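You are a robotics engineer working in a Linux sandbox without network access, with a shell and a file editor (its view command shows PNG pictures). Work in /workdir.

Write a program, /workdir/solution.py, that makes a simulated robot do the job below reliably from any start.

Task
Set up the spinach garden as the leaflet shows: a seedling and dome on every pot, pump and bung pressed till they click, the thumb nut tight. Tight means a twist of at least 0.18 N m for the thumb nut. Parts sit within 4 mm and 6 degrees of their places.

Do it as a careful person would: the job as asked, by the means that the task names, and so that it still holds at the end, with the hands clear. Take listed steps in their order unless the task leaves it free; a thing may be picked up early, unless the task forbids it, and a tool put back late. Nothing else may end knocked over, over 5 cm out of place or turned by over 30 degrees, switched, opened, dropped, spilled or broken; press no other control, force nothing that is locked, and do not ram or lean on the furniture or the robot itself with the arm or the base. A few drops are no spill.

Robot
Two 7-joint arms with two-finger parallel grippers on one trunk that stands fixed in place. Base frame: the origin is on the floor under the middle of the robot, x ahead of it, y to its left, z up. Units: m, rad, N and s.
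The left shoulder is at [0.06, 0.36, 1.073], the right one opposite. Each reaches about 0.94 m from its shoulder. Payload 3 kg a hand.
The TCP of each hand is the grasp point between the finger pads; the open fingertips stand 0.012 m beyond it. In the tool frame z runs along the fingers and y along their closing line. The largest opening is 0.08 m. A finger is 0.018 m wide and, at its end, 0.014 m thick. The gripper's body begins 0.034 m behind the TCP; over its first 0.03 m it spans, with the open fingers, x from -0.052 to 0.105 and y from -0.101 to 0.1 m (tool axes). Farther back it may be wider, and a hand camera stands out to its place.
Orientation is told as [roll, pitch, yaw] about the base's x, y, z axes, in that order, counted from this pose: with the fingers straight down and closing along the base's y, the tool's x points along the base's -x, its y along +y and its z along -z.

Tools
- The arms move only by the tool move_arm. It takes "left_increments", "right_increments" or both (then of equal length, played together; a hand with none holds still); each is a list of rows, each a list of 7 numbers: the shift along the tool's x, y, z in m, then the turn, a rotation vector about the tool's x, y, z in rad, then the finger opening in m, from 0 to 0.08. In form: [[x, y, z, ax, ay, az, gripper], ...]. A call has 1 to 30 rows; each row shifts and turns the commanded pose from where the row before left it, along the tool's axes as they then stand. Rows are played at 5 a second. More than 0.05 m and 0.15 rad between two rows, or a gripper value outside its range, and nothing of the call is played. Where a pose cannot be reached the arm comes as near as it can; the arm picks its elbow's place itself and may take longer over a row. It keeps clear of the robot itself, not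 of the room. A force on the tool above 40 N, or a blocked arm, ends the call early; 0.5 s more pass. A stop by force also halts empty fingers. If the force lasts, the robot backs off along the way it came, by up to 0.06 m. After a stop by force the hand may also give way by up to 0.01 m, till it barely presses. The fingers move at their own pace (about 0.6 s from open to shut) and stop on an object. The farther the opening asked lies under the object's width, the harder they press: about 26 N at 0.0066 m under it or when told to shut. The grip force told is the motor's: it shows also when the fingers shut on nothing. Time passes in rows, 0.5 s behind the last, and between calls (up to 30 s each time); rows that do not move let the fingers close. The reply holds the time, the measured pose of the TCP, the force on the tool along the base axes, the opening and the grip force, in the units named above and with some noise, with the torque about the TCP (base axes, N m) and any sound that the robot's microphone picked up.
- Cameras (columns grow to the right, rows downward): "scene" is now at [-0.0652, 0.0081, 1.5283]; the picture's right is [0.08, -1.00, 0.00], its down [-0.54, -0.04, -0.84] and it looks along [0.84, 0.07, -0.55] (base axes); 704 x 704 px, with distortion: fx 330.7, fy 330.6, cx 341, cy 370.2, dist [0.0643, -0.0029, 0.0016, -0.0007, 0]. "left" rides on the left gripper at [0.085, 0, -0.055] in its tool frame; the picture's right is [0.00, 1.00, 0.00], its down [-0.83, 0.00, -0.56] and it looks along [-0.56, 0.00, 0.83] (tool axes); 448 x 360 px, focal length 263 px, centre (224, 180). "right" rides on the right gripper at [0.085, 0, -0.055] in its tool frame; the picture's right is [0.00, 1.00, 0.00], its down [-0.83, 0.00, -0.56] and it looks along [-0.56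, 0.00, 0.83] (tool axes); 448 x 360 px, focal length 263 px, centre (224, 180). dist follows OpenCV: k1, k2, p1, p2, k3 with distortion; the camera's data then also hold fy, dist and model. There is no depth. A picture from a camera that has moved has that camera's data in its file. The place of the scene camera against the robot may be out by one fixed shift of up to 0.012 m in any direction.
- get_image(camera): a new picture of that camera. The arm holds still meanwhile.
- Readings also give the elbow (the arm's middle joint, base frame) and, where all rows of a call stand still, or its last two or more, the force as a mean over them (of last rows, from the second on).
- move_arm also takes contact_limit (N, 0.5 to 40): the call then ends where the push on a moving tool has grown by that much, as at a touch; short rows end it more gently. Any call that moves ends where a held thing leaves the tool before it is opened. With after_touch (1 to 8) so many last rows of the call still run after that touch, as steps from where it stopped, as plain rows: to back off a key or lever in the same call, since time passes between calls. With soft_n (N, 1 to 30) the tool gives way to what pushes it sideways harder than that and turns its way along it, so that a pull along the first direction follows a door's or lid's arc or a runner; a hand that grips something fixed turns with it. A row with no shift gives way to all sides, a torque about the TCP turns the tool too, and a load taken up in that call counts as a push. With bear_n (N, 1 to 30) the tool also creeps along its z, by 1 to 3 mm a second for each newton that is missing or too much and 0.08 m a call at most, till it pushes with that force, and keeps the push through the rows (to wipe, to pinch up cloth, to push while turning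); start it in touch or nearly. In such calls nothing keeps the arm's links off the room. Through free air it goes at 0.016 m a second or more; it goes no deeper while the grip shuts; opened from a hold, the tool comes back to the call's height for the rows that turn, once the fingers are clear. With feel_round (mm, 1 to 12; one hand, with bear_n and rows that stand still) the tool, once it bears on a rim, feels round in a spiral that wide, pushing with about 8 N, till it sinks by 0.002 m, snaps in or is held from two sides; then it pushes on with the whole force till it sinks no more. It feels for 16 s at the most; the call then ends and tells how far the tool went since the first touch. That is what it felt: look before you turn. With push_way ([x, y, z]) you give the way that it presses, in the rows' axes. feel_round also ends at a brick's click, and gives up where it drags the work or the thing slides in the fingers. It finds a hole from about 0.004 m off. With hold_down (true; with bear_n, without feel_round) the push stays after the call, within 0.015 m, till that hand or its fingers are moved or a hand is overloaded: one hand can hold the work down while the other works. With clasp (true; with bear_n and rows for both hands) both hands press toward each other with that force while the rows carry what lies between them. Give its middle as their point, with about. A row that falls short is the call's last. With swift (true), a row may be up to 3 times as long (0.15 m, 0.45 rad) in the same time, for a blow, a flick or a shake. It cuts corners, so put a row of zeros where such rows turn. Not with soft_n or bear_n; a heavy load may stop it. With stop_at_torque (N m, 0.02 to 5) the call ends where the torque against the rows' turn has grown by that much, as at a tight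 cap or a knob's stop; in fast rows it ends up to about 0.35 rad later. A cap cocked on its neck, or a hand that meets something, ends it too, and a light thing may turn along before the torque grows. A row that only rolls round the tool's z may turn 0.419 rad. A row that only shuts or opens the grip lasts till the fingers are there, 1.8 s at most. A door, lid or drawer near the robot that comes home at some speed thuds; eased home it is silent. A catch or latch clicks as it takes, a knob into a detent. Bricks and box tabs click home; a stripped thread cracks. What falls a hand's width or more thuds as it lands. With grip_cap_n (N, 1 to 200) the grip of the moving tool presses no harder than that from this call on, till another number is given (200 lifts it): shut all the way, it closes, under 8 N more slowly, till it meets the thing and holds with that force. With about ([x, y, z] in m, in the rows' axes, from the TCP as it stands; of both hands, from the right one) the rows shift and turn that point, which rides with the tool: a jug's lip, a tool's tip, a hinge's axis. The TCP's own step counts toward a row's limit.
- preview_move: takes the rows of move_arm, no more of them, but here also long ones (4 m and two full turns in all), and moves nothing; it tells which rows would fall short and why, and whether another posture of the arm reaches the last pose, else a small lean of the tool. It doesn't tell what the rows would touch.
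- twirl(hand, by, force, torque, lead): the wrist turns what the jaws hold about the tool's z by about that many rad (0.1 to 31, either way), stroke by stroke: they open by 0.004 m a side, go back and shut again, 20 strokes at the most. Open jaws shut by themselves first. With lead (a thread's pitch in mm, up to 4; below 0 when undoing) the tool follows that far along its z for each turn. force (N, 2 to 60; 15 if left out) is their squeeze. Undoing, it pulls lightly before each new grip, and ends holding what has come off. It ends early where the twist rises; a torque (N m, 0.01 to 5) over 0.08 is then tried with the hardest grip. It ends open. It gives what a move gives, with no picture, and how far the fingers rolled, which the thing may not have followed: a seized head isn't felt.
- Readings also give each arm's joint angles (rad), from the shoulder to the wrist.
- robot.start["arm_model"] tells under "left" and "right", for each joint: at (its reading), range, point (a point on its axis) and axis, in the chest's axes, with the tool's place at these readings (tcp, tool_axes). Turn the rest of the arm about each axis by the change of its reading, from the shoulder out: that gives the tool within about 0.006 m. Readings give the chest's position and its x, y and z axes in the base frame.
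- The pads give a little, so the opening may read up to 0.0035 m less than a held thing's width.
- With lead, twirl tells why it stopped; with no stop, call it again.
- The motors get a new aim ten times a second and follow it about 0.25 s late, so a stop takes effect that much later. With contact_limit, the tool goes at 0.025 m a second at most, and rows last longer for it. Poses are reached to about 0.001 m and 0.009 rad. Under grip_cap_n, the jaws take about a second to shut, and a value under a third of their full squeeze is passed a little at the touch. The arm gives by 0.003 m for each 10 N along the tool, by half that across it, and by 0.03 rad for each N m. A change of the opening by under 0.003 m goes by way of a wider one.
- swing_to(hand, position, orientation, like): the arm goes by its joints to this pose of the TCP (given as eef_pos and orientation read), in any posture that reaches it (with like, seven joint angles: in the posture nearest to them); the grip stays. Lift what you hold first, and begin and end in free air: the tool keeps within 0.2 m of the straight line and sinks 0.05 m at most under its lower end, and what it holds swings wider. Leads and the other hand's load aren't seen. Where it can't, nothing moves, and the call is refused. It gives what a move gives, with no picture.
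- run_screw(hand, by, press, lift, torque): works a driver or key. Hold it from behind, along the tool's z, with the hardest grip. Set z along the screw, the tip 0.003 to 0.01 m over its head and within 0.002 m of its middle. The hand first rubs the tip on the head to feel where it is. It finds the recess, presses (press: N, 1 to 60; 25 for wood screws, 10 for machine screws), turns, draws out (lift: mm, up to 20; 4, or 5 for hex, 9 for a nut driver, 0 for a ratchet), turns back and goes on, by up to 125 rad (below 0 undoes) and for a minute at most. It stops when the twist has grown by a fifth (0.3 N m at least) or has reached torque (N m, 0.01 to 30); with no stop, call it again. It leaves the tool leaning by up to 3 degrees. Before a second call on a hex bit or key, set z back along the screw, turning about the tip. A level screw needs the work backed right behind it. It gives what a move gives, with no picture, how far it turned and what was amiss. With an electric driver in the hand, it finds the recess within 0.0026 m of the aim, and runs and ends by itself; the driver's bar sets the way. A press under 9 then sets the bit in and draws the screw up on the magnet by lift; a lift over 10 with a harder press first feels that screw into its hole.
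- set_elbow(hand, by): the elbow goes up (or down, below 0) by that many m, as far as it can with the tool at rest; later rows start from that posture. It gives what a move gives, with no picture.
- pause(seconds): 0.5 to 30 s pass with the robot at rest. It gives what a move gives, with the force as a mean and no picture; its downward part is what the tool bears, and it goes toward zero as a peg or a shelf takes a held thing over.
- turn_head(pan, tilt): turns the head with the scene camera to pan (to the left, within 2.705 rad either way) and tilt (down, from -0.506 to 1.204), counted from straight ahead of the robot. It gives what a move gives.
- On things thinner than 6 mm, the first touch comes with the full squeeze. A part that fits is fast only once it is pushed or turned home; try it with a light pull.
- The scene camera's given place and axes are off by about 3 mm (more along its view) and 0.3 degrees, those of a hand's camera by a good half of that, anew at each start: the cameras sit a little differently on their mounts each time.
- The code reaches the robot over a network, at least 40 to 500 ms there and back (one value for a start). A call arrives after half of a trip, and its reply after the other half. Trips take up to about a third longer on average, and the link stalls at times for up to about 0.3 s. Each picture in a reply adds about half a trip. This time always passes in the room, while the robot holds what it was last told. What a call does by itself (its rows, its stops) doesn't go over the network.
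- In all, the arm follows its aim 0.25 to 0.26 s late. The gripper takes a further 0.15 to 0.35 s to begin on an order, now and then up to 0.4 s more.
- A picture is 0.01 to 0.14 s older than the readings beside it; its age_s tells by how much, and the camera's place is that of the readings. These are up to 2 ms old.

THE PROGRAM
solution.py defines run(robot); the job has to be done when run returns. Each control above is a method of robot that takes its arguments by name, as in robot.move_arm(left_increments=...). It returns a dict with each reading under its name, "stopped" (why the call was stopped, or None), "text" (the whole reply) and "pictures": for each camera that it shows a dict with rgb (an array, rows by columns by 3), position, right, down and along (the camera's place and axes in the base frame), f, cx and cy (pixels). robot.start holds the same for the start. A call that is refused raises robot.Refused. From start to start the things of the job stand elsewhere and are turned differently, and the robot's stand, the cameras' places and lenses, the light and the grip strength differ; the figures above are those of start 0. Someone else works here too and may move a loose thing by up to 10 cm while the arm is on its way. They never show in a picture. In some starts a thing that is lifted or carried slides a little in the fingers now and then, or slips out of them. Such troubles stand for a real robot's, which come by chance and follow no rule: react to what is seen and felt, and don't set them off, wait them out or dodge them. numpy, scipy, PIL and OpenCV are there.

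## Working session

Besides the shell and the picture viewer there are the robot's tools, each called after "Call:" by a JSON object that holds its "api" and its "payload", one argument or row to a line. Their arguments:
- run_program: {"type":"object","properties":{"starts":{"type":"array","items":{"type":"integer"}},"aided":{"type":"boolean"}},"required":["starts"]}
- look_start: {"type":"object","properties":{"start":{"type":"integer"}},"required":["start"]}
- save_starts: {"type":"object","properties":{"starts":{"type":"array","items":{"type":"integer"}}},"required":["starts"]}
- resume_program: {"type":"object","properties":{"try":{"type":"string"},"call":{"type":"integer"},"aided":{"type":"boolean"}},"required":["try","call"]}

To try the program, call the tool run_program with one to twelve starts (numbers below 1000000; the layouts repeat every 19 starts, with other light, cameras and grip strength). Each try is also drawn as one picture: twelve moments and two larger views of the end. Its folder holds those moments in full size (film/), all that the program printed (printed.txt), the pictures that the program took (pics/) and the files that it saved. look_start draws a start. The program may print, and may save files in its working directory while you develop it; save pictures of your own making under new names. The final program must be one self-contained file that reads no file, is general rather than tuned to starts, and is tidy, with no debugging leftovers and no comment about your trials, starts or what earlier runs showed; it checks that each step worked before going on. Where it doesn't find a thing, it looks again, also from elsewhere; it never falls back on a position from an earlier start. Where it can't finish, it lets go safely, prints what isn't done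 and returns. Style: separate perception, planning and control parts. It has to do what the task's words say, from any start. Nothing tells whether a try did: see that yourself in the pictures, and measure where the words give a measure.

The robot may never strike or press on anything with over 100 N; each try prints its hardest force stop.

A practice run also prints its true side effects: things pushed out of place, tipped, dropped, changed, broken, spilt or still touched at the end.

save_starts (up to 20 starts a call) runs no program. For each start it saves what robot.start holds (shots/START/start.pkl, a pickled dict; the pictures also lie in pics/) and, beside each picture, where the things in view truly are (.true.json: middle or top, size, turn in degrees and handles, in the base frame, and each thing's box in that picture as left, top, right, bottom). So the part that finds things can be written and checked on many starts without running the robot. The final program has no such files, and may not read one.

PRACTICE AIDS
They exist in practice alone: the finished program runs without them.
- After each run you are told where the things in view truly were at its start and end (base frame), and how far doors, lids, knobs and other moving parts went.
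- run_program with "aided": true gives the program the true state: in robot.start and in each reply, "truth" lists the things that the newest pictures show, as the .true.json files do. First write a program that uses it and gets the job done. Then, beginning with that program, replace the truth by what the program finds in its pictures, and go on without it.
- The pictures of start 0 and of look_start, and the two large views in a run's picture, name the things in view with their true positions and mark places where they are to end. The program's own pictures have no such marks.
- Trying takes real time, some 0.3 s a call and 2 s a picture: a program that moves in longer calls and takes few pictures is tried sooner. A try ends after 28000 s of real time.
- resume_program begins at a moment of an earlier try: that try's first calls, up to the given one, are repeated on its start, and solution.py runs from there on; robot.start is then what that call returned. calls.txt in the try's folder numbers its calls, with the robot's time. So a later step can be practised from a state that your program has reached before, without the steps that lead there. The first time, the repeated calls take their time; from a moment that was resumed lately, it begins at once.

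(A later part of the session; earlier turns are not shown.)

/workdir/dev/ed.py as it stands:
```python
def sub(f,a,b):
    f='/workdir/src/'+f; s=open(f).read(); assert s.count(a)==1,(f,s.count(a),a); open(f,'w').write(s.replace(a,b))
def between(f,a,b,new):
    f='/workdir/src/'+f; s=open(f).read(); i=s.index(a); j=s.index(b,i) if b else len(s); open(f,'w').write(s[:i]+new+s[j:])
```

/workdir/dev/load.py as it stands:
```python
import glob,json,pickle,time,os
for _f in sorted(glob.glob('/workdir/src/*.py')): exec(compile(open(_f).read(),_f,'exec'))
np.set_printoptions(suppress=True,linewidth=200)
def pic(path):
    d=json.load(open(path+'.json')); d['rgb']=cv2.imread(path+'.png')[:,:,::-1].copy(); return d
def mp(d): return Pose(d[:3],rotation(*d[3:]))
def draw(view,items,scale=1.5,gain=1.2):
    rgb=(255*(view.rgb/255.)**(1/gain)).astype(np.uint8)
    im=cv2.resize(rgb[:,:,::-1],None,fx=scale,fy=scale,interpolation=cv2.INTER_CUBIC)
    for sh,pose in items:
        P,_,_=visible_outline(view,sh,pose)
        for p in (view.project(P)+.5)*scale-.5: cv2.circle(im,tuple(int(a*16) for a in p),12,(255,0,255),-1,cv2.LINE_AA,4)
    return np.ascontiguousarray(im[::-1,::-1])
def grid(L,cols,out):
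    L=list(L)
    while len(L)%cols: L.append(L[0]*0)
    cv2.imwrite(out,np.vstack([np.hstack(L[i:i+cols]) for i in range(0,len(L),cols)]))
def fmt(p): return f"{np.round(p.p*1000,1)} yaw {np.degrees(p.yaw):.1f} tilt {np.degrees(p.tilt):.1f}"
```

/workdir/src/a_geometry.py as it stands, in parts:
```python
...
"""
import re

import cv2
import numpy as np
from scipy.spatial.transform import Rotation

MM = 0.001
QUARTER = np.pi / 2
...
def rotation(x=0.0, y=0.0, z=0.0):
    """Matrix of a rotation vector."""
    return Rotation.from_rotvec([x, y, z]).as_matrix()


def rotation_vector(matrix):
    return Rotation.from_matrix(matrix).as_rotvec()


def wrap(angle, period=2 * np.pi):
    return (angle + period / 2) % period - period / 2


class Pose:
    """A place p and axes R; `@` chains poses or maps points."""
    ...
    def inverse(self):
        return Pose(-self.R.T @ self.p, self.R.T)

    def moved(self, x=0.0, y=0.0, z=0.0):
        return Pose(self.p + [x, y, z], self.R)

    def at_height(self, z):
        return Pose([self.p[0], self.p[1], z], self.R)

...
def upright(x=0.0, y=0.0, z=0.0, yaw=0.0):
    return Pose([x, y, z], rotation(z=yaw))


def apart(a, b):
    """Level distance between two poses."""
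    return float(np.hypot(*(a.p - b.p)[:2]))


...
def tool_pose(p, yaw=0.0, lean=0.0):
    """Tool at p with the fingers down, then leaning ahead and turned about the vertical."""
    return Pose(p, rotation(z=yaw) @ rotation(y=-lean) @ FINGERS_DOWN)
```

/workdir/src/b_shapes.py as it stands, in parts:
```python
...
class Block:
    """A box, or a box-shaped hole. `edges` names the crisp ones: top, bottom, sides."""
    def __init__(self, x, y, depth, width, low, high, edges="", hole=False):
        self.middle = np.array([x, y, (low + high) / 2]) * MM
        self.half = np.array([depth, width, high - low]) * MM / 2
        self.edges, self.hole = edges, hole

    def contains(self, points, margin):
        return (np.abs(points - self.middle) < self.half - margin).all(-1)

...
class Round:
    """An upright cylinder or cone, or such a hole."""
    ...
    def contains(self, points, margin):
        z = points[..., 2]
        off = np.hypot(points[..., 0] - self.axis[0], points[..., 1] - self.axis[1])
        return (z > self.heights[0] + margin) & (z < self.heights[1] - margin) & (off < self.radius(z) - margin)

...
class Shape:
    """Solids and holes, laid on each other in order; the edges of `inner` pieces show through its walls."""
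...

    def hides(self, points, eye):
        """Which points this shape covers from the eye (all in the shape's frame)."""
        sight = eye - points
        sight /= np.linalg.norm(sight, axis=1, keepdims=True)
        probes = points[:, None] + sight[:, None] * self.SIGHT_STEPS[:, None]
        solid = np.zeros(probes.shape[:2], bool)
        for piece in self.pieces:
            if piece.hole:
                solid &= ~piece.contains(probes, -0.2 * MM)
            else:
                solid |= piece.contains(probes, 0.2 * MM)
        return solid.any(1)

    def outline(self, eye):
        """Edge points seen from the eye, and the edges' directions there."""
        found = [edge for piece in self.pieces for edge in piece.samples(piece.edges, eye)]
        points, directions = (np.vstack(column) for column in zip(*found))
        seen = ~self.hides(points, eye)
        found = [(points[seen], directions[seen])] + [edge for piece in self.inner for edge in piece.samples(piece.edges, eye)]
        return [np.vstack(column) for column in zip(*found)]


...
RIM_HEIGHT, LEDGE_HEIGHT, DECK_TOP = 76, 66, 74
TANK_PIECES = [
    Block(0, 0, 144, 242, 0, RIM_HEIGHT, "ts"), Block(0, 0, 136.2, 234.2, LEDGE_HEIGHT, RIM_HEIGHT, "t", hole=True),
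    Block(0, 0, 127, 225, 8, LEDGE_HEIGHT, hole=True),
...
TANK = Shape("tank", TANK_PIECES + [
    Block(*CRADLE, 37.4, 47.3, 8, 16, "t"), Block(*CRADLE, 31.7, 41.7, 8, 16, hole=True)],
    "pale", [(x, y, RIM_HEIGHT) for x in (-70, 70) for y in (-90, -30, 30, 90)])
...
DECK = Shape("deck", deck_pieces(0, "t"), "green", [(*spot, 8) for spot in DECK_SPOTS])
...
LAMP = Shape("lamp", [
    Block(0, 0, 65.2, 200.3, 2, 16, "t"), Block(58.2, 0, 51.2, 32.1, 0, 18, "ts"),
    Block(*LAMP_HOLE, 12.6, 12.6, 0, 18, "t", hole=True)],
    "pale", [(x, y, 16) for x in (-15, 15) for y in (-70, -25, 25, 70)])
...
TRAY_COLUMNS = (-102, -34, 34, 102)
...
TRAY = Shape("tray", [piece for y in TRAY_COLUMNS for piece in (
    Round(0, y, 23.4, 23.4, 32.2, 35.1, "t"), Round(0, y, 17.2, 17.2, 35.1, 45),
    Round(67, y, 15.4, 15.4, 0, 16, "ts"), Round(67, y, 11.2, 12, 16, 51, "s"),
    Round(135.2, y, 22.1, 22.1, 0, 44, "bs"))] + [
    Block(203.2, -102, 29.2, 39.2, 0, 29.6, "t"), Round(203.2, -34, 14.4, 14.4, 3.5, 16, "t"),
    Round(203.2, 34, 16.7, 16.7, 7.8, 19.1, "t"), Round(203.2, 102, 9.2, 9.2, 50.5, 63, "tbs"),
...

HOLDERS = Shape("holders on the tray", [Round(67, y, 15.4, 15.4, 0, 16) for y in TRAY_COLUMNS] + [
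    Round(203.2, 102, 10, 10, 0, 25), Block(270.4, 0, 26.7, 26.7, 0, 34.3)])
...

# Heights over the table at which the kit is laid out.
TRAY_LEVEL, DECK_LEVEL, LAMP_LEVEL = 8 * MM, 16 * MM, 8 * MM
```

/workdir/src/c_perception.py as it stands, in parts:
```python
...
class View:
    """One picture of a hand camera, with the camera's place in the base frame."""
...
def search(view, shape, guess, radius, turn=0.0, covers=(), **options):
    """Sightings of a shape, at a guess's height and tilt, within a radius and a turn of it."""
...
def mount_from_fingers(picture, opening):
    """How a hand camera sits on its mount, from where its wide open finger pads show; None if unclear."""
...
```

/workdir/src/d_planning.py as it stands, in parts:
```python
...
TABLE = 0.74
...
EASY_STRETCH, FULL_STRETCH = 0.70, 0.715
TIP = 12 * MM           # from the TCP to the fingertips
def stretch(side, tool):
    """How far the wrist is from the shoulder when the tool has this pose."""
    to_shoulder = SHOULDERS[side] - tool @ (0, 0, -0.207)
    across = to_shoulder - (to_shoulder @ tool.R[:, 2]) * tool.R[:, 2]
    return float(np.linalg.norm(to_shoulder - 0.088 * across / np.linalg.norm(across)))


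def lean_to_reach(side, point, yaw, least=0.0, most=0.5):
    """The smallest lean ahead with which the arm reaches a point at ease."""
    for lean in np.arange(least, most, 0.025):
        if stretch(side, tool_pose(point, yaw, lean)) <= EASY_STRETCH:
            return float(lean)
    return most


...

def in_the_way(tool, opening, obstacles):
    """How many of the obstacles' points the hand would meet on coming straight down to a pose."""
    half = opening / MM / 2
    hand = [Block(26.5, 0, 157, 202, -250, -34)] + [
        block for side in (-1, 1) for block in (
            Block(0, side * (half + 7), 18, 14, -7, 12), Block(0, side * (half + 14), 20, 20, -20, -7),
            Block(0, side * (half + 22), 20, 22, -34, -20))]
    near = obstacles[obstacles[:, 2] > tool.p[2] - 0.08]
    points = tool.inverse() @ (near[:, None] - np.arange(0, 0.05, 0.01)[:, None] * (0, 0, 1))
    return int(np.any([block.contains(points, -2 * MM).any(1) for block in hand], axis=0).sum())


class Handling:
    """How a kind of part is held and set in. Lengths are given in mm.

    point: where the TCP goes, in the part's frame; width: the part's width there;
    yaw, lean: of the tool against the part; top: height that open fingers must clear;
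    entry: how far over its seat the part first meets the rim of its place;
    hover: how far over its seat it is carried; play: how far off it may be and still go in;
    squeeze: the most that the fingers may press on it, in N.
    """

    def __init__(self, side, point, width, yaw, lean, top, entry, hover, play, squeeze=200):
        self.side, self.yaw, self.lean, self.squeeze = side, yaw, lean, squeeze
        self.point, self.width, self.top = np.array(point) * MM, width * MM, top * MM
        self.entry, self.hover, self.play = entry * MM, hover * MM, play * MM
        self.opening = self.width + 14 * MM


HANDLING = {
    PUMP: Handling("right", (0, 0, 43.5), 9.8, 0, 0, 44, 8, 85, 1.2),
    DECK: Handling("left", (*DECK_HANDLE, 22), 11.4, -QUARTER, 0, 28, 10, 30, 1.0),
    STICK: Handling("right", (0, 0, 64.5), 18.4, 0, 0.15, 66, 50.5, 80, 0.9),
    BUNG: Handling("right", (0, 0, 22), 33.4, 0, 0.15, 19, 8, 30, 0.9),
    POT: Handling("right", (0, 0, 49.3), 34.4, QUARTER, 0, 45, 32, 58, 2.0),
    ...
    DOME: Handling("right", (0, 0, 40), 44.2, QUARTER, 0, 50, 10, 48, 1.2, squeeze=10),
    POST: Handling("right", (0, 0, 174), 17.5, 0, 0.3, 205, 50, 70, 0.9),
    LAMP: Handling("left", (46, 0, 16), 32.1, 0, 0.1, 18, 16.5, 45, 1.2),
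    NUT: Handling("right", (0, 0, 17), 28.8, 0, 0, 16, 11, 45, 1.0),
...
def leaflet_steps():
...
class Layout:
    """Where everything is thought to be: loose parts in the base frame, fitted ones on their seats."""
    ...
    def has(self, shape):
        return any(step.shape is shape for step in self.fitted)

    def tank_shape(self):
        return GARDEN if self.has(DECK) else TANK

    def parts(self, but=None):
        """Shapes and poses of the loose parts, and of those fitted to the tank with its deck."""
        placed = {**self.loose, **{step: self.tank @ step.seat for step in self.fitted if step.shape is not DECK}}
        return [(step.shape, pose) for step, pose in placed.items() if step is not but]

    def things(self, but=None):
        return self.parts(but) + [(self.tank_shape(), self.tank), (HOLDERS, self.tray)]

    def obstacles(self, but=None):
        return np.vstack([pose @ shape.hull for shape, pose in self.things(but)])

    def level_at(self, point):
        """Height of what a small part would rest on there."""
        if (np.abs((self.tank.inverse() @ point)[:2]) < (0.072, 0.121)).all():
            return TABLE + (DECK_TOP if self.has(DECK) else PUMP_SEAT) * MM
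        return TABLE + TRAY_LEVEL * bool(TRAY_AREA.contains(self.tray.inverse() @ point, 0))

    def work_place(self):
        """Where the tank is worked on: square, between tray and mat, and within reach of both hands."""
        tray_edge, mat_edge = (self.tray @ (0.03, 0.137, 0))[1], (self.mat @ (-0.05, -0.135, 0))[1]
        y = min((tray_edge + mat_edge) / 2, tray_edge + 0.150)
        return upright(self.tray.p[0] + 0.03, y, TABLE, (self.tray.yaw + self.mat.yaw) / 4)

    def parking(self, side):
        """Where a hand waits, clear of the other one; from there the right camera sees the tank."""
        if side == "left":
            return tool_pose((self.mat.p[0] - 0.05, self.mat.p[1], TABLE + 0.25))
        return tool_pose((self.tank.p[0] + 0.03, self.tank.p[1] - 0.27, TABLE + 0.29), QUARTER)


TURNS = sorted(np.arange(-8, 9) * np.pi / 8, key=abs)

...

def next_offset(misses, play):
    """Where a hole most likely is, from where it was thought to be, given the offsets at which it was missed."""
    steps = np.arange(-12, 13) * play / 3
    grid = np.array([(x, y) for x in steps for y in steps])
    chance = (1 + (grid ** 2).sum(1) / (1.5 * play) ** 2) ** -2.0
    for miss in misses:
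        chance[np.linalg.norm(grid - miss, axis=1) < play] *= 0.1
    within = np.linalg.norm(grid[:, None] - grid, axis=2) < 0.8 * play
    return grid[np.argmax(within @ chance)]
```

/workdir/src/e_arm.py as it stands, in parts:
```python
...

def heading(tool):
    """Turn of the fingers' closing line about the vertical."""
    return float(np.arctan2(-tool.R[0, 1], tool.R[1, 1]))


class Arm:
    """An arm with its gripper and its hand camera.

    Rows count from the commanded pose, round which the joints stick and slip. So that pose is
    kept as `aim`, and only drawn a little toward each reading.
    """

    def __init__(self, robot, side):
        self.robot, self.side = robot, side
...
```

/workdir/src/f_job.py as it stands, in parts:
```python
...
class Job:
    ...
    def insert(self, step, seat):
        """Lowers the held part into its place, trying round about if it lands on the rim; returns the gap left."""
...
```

```bash
cd /workdir/dev; cat > e30.py <<'E'
from ed import *
A,B,C,D='a_geometry.py','b_shapes.py','c_perception.py','d_planning.py'
sub(A,'''import re

import cv2
import numpy as np
''','''import functools
import re

import cv2
import numpy as np
from scipy import ndimage
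''')
sub(A,'''def apart(a, b):''','''def between(a, b, share):
    """The pose a share of the way from one pose to another."""
    return Pose(a.p + share * (b.p - a.p), a.R @ rotation(*(share * rotation_vector(a.R.T @ b.R))))


def apart(a, b):''')
open('/workdir/src/'+A,'a').write('''

def heading(tool):
    """Turn of the fingers' closing line about the vertical."""
    return float(np.arctan2(-tool.R[0, 1], tool.R[1, 1]))
''')
between('e_arm.py','def heading(tool):','class Arm:','')
sub(B,'''        self.half = np.array([depth, width, high - low]) * MM / 2
''','''        self.half = np.array([depth, width, high - low]) * MM / 2
        self.heights = np.array([low, high]) * MM
''')
between(B,'    def hides(self','    def outline(self','''    def fills(self, points, margin):
        solid = np.zeros(points.shape[:-1], bool)
        for piece in self.pieces:
            if piece.hole:
                solid &= ~piece.contains(points, -margin)
            else:
                solid |= piece.contains(points, margin)
        return solid

    @functools.cache
    def skin(self, spacing):
        """Points all over the surface."""
        axes = [np.linspace(low, high, int((high - low) / spacing) + 2) for low, high in zip(self.hull.min(0), self.hull.max(0))]
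        axes[2] = np.union1d(axes[2], [piece.heights for piece in self.pieces])
        grid = np.stack(np.meshgrid(*axes, indexing="ij"), -1)
        solid = self.fills(grid, -1e-6)
        return grid[solid & ~ndimage.binary_erosion(solid)]

    def hides(self, points, eye):
        """Which points this shape covers from the eye (all in the shape's frame)."""
        sight = eye - points
        sight /= np.linalg.norm(sight, axis=1, keepdims=True)
        return self.fills(points[:, None] + sight[:, None] * self.SIGHT_STEPS[:, None], 0.2 * MM).any(1)

''')
sub(B,'Block(0, 0, 144, 242, 0, RIM_HEIGHT, "ts"), Block(0, 0, 136.2, 234.2, LEDGE_HEIGHT, RIM_HEIGHT, "t", hole=True),',
 'Block(0, 0, 144, 242, 0, RIM_HEIGHT, "ts"), Block(0, 0, 136.2, 234.2, LEDGE_HEIGHT, RIM_HEIGHT, "t", hole=True),')
sub(B,'''            if piece.hole:
                solid &= ~piece.contains(points, -margin)
''','''            if piece.hole:
                solid &= ~piece.contains(points, -abs(margin))
''')
between(B,'HOLDERS = Shape','# Heights over the table','''BARE_TRAY = Shape("bare tray", [
    Block(135.5, 0, 339, 274, -8, 0), *[Round(67, y, 15.4, 15.4, 0, 16) for y in TRAY_COLUMNS],
    Round(203.2, 102, 10, 10, 0, 25), Block(270.4, 0, 26.7, 26.7, 0, 34.3)])
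MAT = Shape("mat", [Block(84, 0, 339, 280, -16, -8), *[Block(0, y, 110, 8, -8, 0) for y in (-42, 42)]])

''')
open('/workdir/src/'+B,'a').write('''

@functools.cache
def hand_shape(opening):
    """The gripper with its camera and wrist, in the tool frame."""
    half = opening / MM / 2
    fingers = [Block(0, side * (half + out), depth, width, low, high) for side in (-1, 1)
               for out, depth, width, low, high in ((7, 18, 14, -7, 12), (14, 20, 20, -20, -7), (22, 20, 22, -34, -20))]
    return Shape("hand", fingers + [Block(26.5, 0, 157, 202, -100, -34), Round(0, 0, 55, 55, -250, -100)])
''')
between(D,'def in_the_way','class Handling','''class Relief:
    """Heights of the table and of all that stands on it, on a grid."""

    CORNER, CELL, CELLS = np.array([0.4, -0.7]), 2 * MM, np.array([350, 700])

    def __init__(self, things):
        self.exact = np.full(self.CELLS, TABLE)
        for shape, pose in things:
            points = pose @ shape.skin(1.4 * MM if shape.radius < 0.2 else 1.9 * MM)
            np.maximum.at(self.exact, self.cells(points), points[:, 2])
        self.padded = cv2.dilate(self.exact, np.ones((5, 5)))

    def cells(self, points):
        index = np.clip(((points[..., :2] - self.CORNER) / self.CELL).astype(int), 0, self.CELLS - 1)
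        return index[..., 0], index[..., 1]

    def depths(self, points, padded=False):
        """How far each point lies under the surface; `padded` makes all things 4 mm wider each side."""
        return (self.padded if padded else self.exact)[self.cells(points)] - points[..., 2]

    def crowding(self, tool, opening):
        """How much of the hand would meet something at this pose, and how much would come close."""
        points = tool @ hand_shape(opening).skin(4 * MM)
        return [int((self.depths(points, padded) > 0).sum()) for padded in (False, True)]

    def rest(self, shape, pose, shifts=np.zeros((1, 3))):
        """The level shifts of a part, each with the rise or drop that sets it down on the surface."""
        points = pose @ shape.skin(shape.radius / 12)
        points = points[points[:, 2] <= np.median(points[:, 2])]
        points = points[:: max(1, len(points) // 150)]
        return np.c_[shifts[:, :2], self.depths(points + shifts[:, None] * (1, 1, 0)).max(1)]


def plan_way(start, goal, body, relief):
    """A low way up, across and down for a hand's points: straight, or drawn back from what stands in between."""
    ways = []
    for back in (0.0, 0.08, 0.16):
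        ends = [pose.moved(x=-np.clip(pose.p[0] - 0.56, 0, back)) for pose in (start, goal)]
        halfway = [tool_pose((ends[0].p + ends[1].p) / 2)] * (abs(heading(goal) - heading(start)) > 3)
        corners = [start, *ends[:back > 0], *halfway, *ends[1:] * (back > 0), goal]
        poses = [between(a, b, share) for a, b in zip(corners, corners[1:])
                 for share in np.linspace(0, 1, 2 + int(apart(a, b) / 0.015 + abs(heading(a) - heading(b)) / 0.12))]
        needed = max(relief.depths(pose.at_height(0) @ body, padded=True).max() for pose in poses) + 0.015
        height = max(needed, start.p[2], goal.p[2])
        ways.append((height + 0.2 * back, [pose.at_height(height) for pose in corners]))
    return min(ways, key=lambda way: way[0])[1]


''')
between(D,'    point: where the TCP goes','HANDLING = {','''    point: where the TCP goes, in the part's frame; width: the part's width there;
    yaw, lean: of the tool against the part; top: height that open fingers must clear;
    entry: how far over its seat the part first meets the rim of its place;
    hover: how far over its seat it is carried; play: how far off it may be and still go in;
    grips, seats: the turns of the part after which it can be held, and set in, the same way;
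    squeeze: the most that the fingers may press on it, in N.
    """

    def __init__(self, side, point, width, yaw, lean, top, entry, hover, play, grips=ANY_TURN, seats=ANY_TURN, squeeze=200):
        self.side, self.yaw, self.lean, self.squeeze = side, yaw, lean, squeeze
        self.point, self.width, self.top = np.array(point) * MM, width * MM, top * MM
        self.entry, self.hover, self.play = entry * MM, hover * MM, play * MM
        self.grips, self.seats = grips, seats
        self.opening = self.width + 14 * MM


''')
sub(D,'class Handling:','''ANY_TURN = sorted(np.arange(-15, 17) * np.pi / 16, key=abs)
QUARTER_TURNS, HALF_TURNS, NO_TURN = [0.0, -QUARTER, QUARTER, np.pi], [0.0, np.pi], [0.0]


class Handling:''')
sub(D,'44, 8, 85, 1.2)','44, 8, 85, 1.2, seats=HALF_TURNS)')
sub(D,'28, 10, 30, 1.0)','28, 10, 30, 1.0, HALF_TURNS, NO_TURN)')
sub(D,'205, 50, 70, 0.9)','205, 50, 70, 0.9, QUARTER_TURNS, QUARTER_TURNS)')
sub(D,'18, 16.5, 45, 1.2)','18, 16.5, 45, 1.2, NO_TURN, NO_TURN)')
between(D,'    def things(self','    def work_place','''    def things(self, but=None):
        return self.parts(but) + [(self.tank_shape(), self.tank), (BARE_TRAY, self.tray)]

    def relief(self, but=None):
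        return Relief(self.things(but) + [(MAT, self.mat)])

    def spare_place(self, step):
        """Where a part can be set down: its own place if that is free, else the table behind the tank."""
        home = self.home(step)
        if step.shape in (DECK, LAMP) or all(apart(home, pose) > 0.055 for _, pose in self.parts(but=step)):
            return home
        return upright(self.tank.p[0] + 0.14, self.tank.p[1] - 0.06, TABLE)

''')
between(D,'TURNS = sorted(np.arange(-8','def next_offset','''def awkwardness(how, tool, relief):
    """What speaks against a tool pose, the weightiest first: wrist range, reach, things in the way, things close by."""
    return (abs(heading(tool)) > 2.0, stretch(how.side, tool) > FULL_STRETCH, *relief.crowding(tool, how.opening))


def plan_grasp(step, part, relief, failed=()):
    """Tool pose that takes hold of a standing part from a side that is free, and unlike those that failed."""
    how = step.handling
    point, slant = part @ how.point, part.R @ rotation(z=-part.yaw)
    choices = []
    for turn in how.grips:
        yaw = wrap(part.yaw + how.yaw + turn)
        lean = lean_to_reach(how.side, point, yaw, how.lean, 0.45) if abs(yaw) < 0.8 else 0.0
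        choices.append(Pose(point, slant @ tool_pose(point, yaw, lean).R))

    def cost(tool):
        turned, far, *crowding = awkwardness(how, tool, relief)
        return turned, far, sum(abs(heading(tool) - heading(other)) < 0.3 for other in failed), crowding

    return min(choices, key=cost)


def squared_grip(step, tool, part):
    """The part's pose in the tool frame once the pads have centred and squared it."""
    how, grip = step.handling, tool.inverse() @ part
    if how.grips is ANY_TURN:
        across = (0, 1, 0) - grip.R[1, 2] * grip.R[:, 2]
    else:
        across = max((grip.R @ rotation(z=how.yaw + turn) @ (0, 1, 0) for turn in how.grips), key=lambda axis: axis[1])
    R = rotation(*np.cross(across, (0, 1, 0))) @ grip.R
    return Pose((grip @ how.point) * (1, 0, 1) - R @ how.point, R)


def plan_seating(how, place, turns, grip, relief):
    """A place's pose, turned so that the hand that holds the part has room and reach; and whether it has."""
    choices = [place @ upright(yaw=turn) for turn in turns]
    costs = [awkwardness(how, choice @ grip.inverse(), relief) for choice in choices]
    return choices[costs.index(min(costs))], not any(min(costs)[:3])


''')
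E
python3 e30.py; cat > t7.py <<'E'
from load import *
steps=leaflet_steps()
lay=Layout(steps,upright(.638,.02,.74,-.026),upright(.607,-.27,.748,-.017),upright(.667,.342,.756,-.087))
at={h:lay.parking(h) for h in ('left','right')}
W=lambda w:f"{len(w)}@{w[0].p[2]*1000-740:.0f}"
for s in steps:
    h=s.handling; t=time.time(); part=lay.loose[s]; R=lay.relief(but=s); t1=time.time()-t
    g=plan_grasp(s,part,R); hov=g.at_height(part.p[2]+max(h.top,.045)+TIP+.02)
    body=hand_shape(h.opening).skin(4*MM)
    w1=plan_way(at[h.side],hov,body,lay.relief())
    grip=squared_grip(s,g,part)
    seat,ok=plan_seating(h,lay.tank@s.seat,h.seats,grip,R); tool=seat@grip.inverse()
    w2=plan_way(g.moved(z=.04),tool.moved(z=h.hover),np.vstack([body,grip@s.shape.skin(4*MM)]),R)
    print(f"{s.name:12}",round(heading(g),2),round(g.R[0,2],2),awkwardness(h,g,R),W(w1),'|',round(heading(tool),2),awkwardness(h,tool,R),ok,W(w2),round(tool.p[2]*1000-740+h.hover*1000),round(t1,2),round(time.time()-t,2),len(body))
    at[h.side]=tool.at_height(seat.p[2]+h.top+TIP+.03) if h.side=='right' else lay.parking('left')
    del lay.loose[s]; lay.fitted.append(s)
E
python3 t7.py
```

```text
pump         -0.02 0.0 (False, False, 0, 0) 2@290 | -0.03 (False, False, 0, 0) True 2@136 136 0.56 0.72 10674
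deck         -1.66 0.0 (False, False, 0, 0) 2@250 | -1.6 (False, False, 0, 0) True 2@118 118 0.02 0.14 10686
level stick  -0.02 0.15 (False, False, 0, 0) 2@121 | -0.03 (False, False, 0, 0) True 2@168 168 0.49 0.65 10674
bung         -0.8 0.0 (False, False, 0, 0) 2@131 | -0.81 (False, False, 0, 0) True 2@118 118 0.02 0.17 10674
pot 1        1.55 0.0 (False, False, 0, 0) 2@127 | 1.54 (False, False, 0, 0) True 2@149 149 0.02 0.2 10674
pot 2        1.55 0.0 (False, False, 0, 0) 2@129 | 1.54 (False, False, 0, 0) True 2@149 149 0.02 0.16 10674
pot 3        1.55 0.0 (False, False, 0, 0) 2@129 | 1.54 (False, False, 0, 0) True 2@149 149 0.02 0.14 10674
pot 4        1.55 0.0 (False, False, 0, 0) 2@129 | 1.94 (False, False, 0, 0) True 2@149 149 0.02 0.12 10674
seedling 1   1.55 0.0 (False, False, 0, 0) 2@129 | 1.54 (False, False, 0, 0) True 2@162 162 0.01 0.19 10654
seedling 2   1.55 0.0 (False, False, 0, 0) 2@157 | 1.54 (False, False, 0, 0) True 2@162 162 0.02 0.16 10654
seedling 3   1.55 0.0 (False, False, 0, 0) 2@157 | 1.54 (False, False, 0, 0) True 2@162 162 0.02 0.14 10654
seedling 4   1.55 0.0 (False, False, 0, 0) 2@157 | 1.54 (False, False, 0, 0) True 2@162 162 0.02 0.13 10654
dome 1       1.55 0.0 (False, False, 0, 0) 2@157 | 1.54 (False, False, 0, 0) True 2@165 165 0.02 0.2 10686
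dome 2       1.55 0.0 (False, False, 0, 0) 2@169 | 1.54 (False, False, 0, 0) True 2@165 165 0.02 0.16 10686
dome 3       1.55 0.0 (False, False, 0, 0) 2@169 | 1.54 (False, False, 0, 0) True 2@165 165 0.02 0.13 10686
dome 4       1.55 0.0 (False, False, 0, 0) 2@169 | 1.54 (False, False, 0, 0) True 2@165 165 0.01 0.12 10686
post         -0.02 0.3 (False, False, 0, 0) 2@245 | -0.03 (False, False, 0, 0) True 2@270 270 0.02 0.16 10674
lamp         -0.09 0.15 (False, False, 0, 0) 2@250 | -0.03 (False, False, 0, 0) True 2@262 262 0.02 0.15 10654
thumb nut    -0.02 0.0 (False, False, 0, 0) 2@273 | -0.03 (False, False, 0, 0) True 2@281 281 0.02 0.19 10686
```

```bash
cd /workdir/dev; cat > e31.py <<'E'
from ed import *
A,B,C,D='a_geometry.py','b_shapes.py','c_perception.py','d_planning.py'
between(D,'def awkwardness','def plan_grasp','''def awkwardness(how, tools, relief):
    """What speaks against each of some tool poses, the weightiest first: the wrist's range, reach, things in
    the way, and, for all but the first and natural one, things close by."""
    costs = [[abs(heading(tool)) > 2.0, stretch(how.side, tool) > FULL_STRETCH, *relief.crowding(tool, how.opening)] for tool in tools]
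    costs[0][-1] = 0
    return costs


''')
between(D,'''
    def cost(tool):
        turned''','def squared_grip','''    costs = awkwardness(how, choices, relief)
    for cost, tool in zip(costs, choices):
        cost.insert(2, sum(abs(heading(tool) - heading(other)) < 0.3 for other in failed))
    return choices[costs.index(min(costs))]


''')
sub(D,'costs = [awkwardness(how, choice @ grip.inverse(), relief) for choice in choices]','costs = awkwardness(how, [choice @ grip.inverse() for choice in choices], relief)')
sub(D,'33.4, 0, 0.15,','33.4, 0, 0,')
E
python3 e31.py; cat > t8.py <<'E'
from load import *
import sys
steps=leaflet_steps()
LAY={}
if os.path.exists('lay.pkl'): LAY=pickle.load(open('lay.pkl','rb'))
else:
  for s in range(19):
    st=pickle.load(open(f'/workdir/shots/{s}/start.pkl','rb')); V={h:View(st['pictures'][h],.08,mount_from_fingers(st['pictures'][h],.08) or Pose()) for h in ('left','right')}
    P=[search(V[h],sh,g,.18,t)[0] for sh,h,g,t in ((TANK,"left",upright(.8,0,TABLE),.6),(TRAY,"right",upright(.66,-.3,.748),.3),(DECK,"left",upright(.72,.3,.756),.35))]
    LAY[s]=[(p.pose.p,p.pose.R,p.match,p.in_view) for p in P]
  pickle.dump(LAY,open('lay.pkl','wb'))
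def layout(s):
    lay=Layout(steps,*[Pose(p,R) for p,R,_,_ in LAY[s]]); lay.tank=lay.work_place(); return lay
if __name__=='__main__':
 for n in range(19):
  lay=layout(n); out=[]
  for s in steps:
    h=s.handling; part=lay.loose[s]; R=lay.relief(but=s); g=plan_grasp(s,part,R); grip=squared_grip(s,g,part)
    seat,ok=plan_seating(h,lay.tank@s.seat,h.seats,grip,R); tool=seat@grip.inverse()
    a=awkwardness(h,[g],R)[0]; t1=wrap(heading(g)-part.yaw-h.yaw); t2=wrap(seat.yaw-lay.tank.yaw)
    if any(a) or abs(t1)>.05 or abs(t2)>.05 or not ok: out.append(f"{s.name}: {t1:.2f} lean{np.arccos(-g.R[2,2]):.2f} {[int(x) for x in a]} {t2:.2f} {ok}")
    del lay.loose[s]; lay.fitted.append(s)
  print(n,[(round(m,2),round(v,2)) for _,_,m,v in LAY[n]],out)
E
python3 t8.py
```

```text
0 [(0.82, 0.85), (0.84, 1.0), (1.0, 1.0)] []
1 [(0.85, 0.93), (0.87, 1.0), (1.0, 1.0)] []
2 [(0.75, 0.84), (0.86, 0.97), (0.99, 0.93)] []
3 [(0.9, 0.93), (0.81, 1.0), (1.0, 1.0)] []
4 [(0.89, 0.94), (0.9, 1.0), (1.0, 1.0)] []
5 [(0.89, 0.95), (0.85, 1.0), (0.94, 0.93)] []
6 [(0.89, 0.88), (0.89, 1.0), (1.0, 0.95)] []
7 [(0.8, 0.83), (0.84, 1.0), (1.0, 0.9)] []
8 [(0.68, 0.77), (0.89, 1.0), (1.0, 1.0)] []
9 [(0.92, 0.91), (0.88, 0.96), (0.95, 0.76)] []
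10 [(0.91, 0.68), (0.85, 0.92), (0.95, 0.96)] []
11 [(0.8, 0.99), (0.8, 1.0), (0.95, 1.0)] []
12 [(0.91, 0.88), (0.9, 1.0), (1.0, 0.99)] []
13 [(0.85, 1.0), (0.89, 1.0), (0.94, 0.96)] []
14 [(0.81, 0.72), (0.86, 1.0), (1.0, 0.99)] []
15 [(0.73, 0.89), (0.91, 0.97), (1.0, 1.0)] []
16 [(0.93, 0.88), (0.84, 0.98), (0.99, 0.63)] []
17 [(0.85, 0.94), (0.85, 0.99), (0.98, 1.0)] []
18 [(0.92, 1.0), (0.87, 1.0), (1.0, 1.0)] []
```

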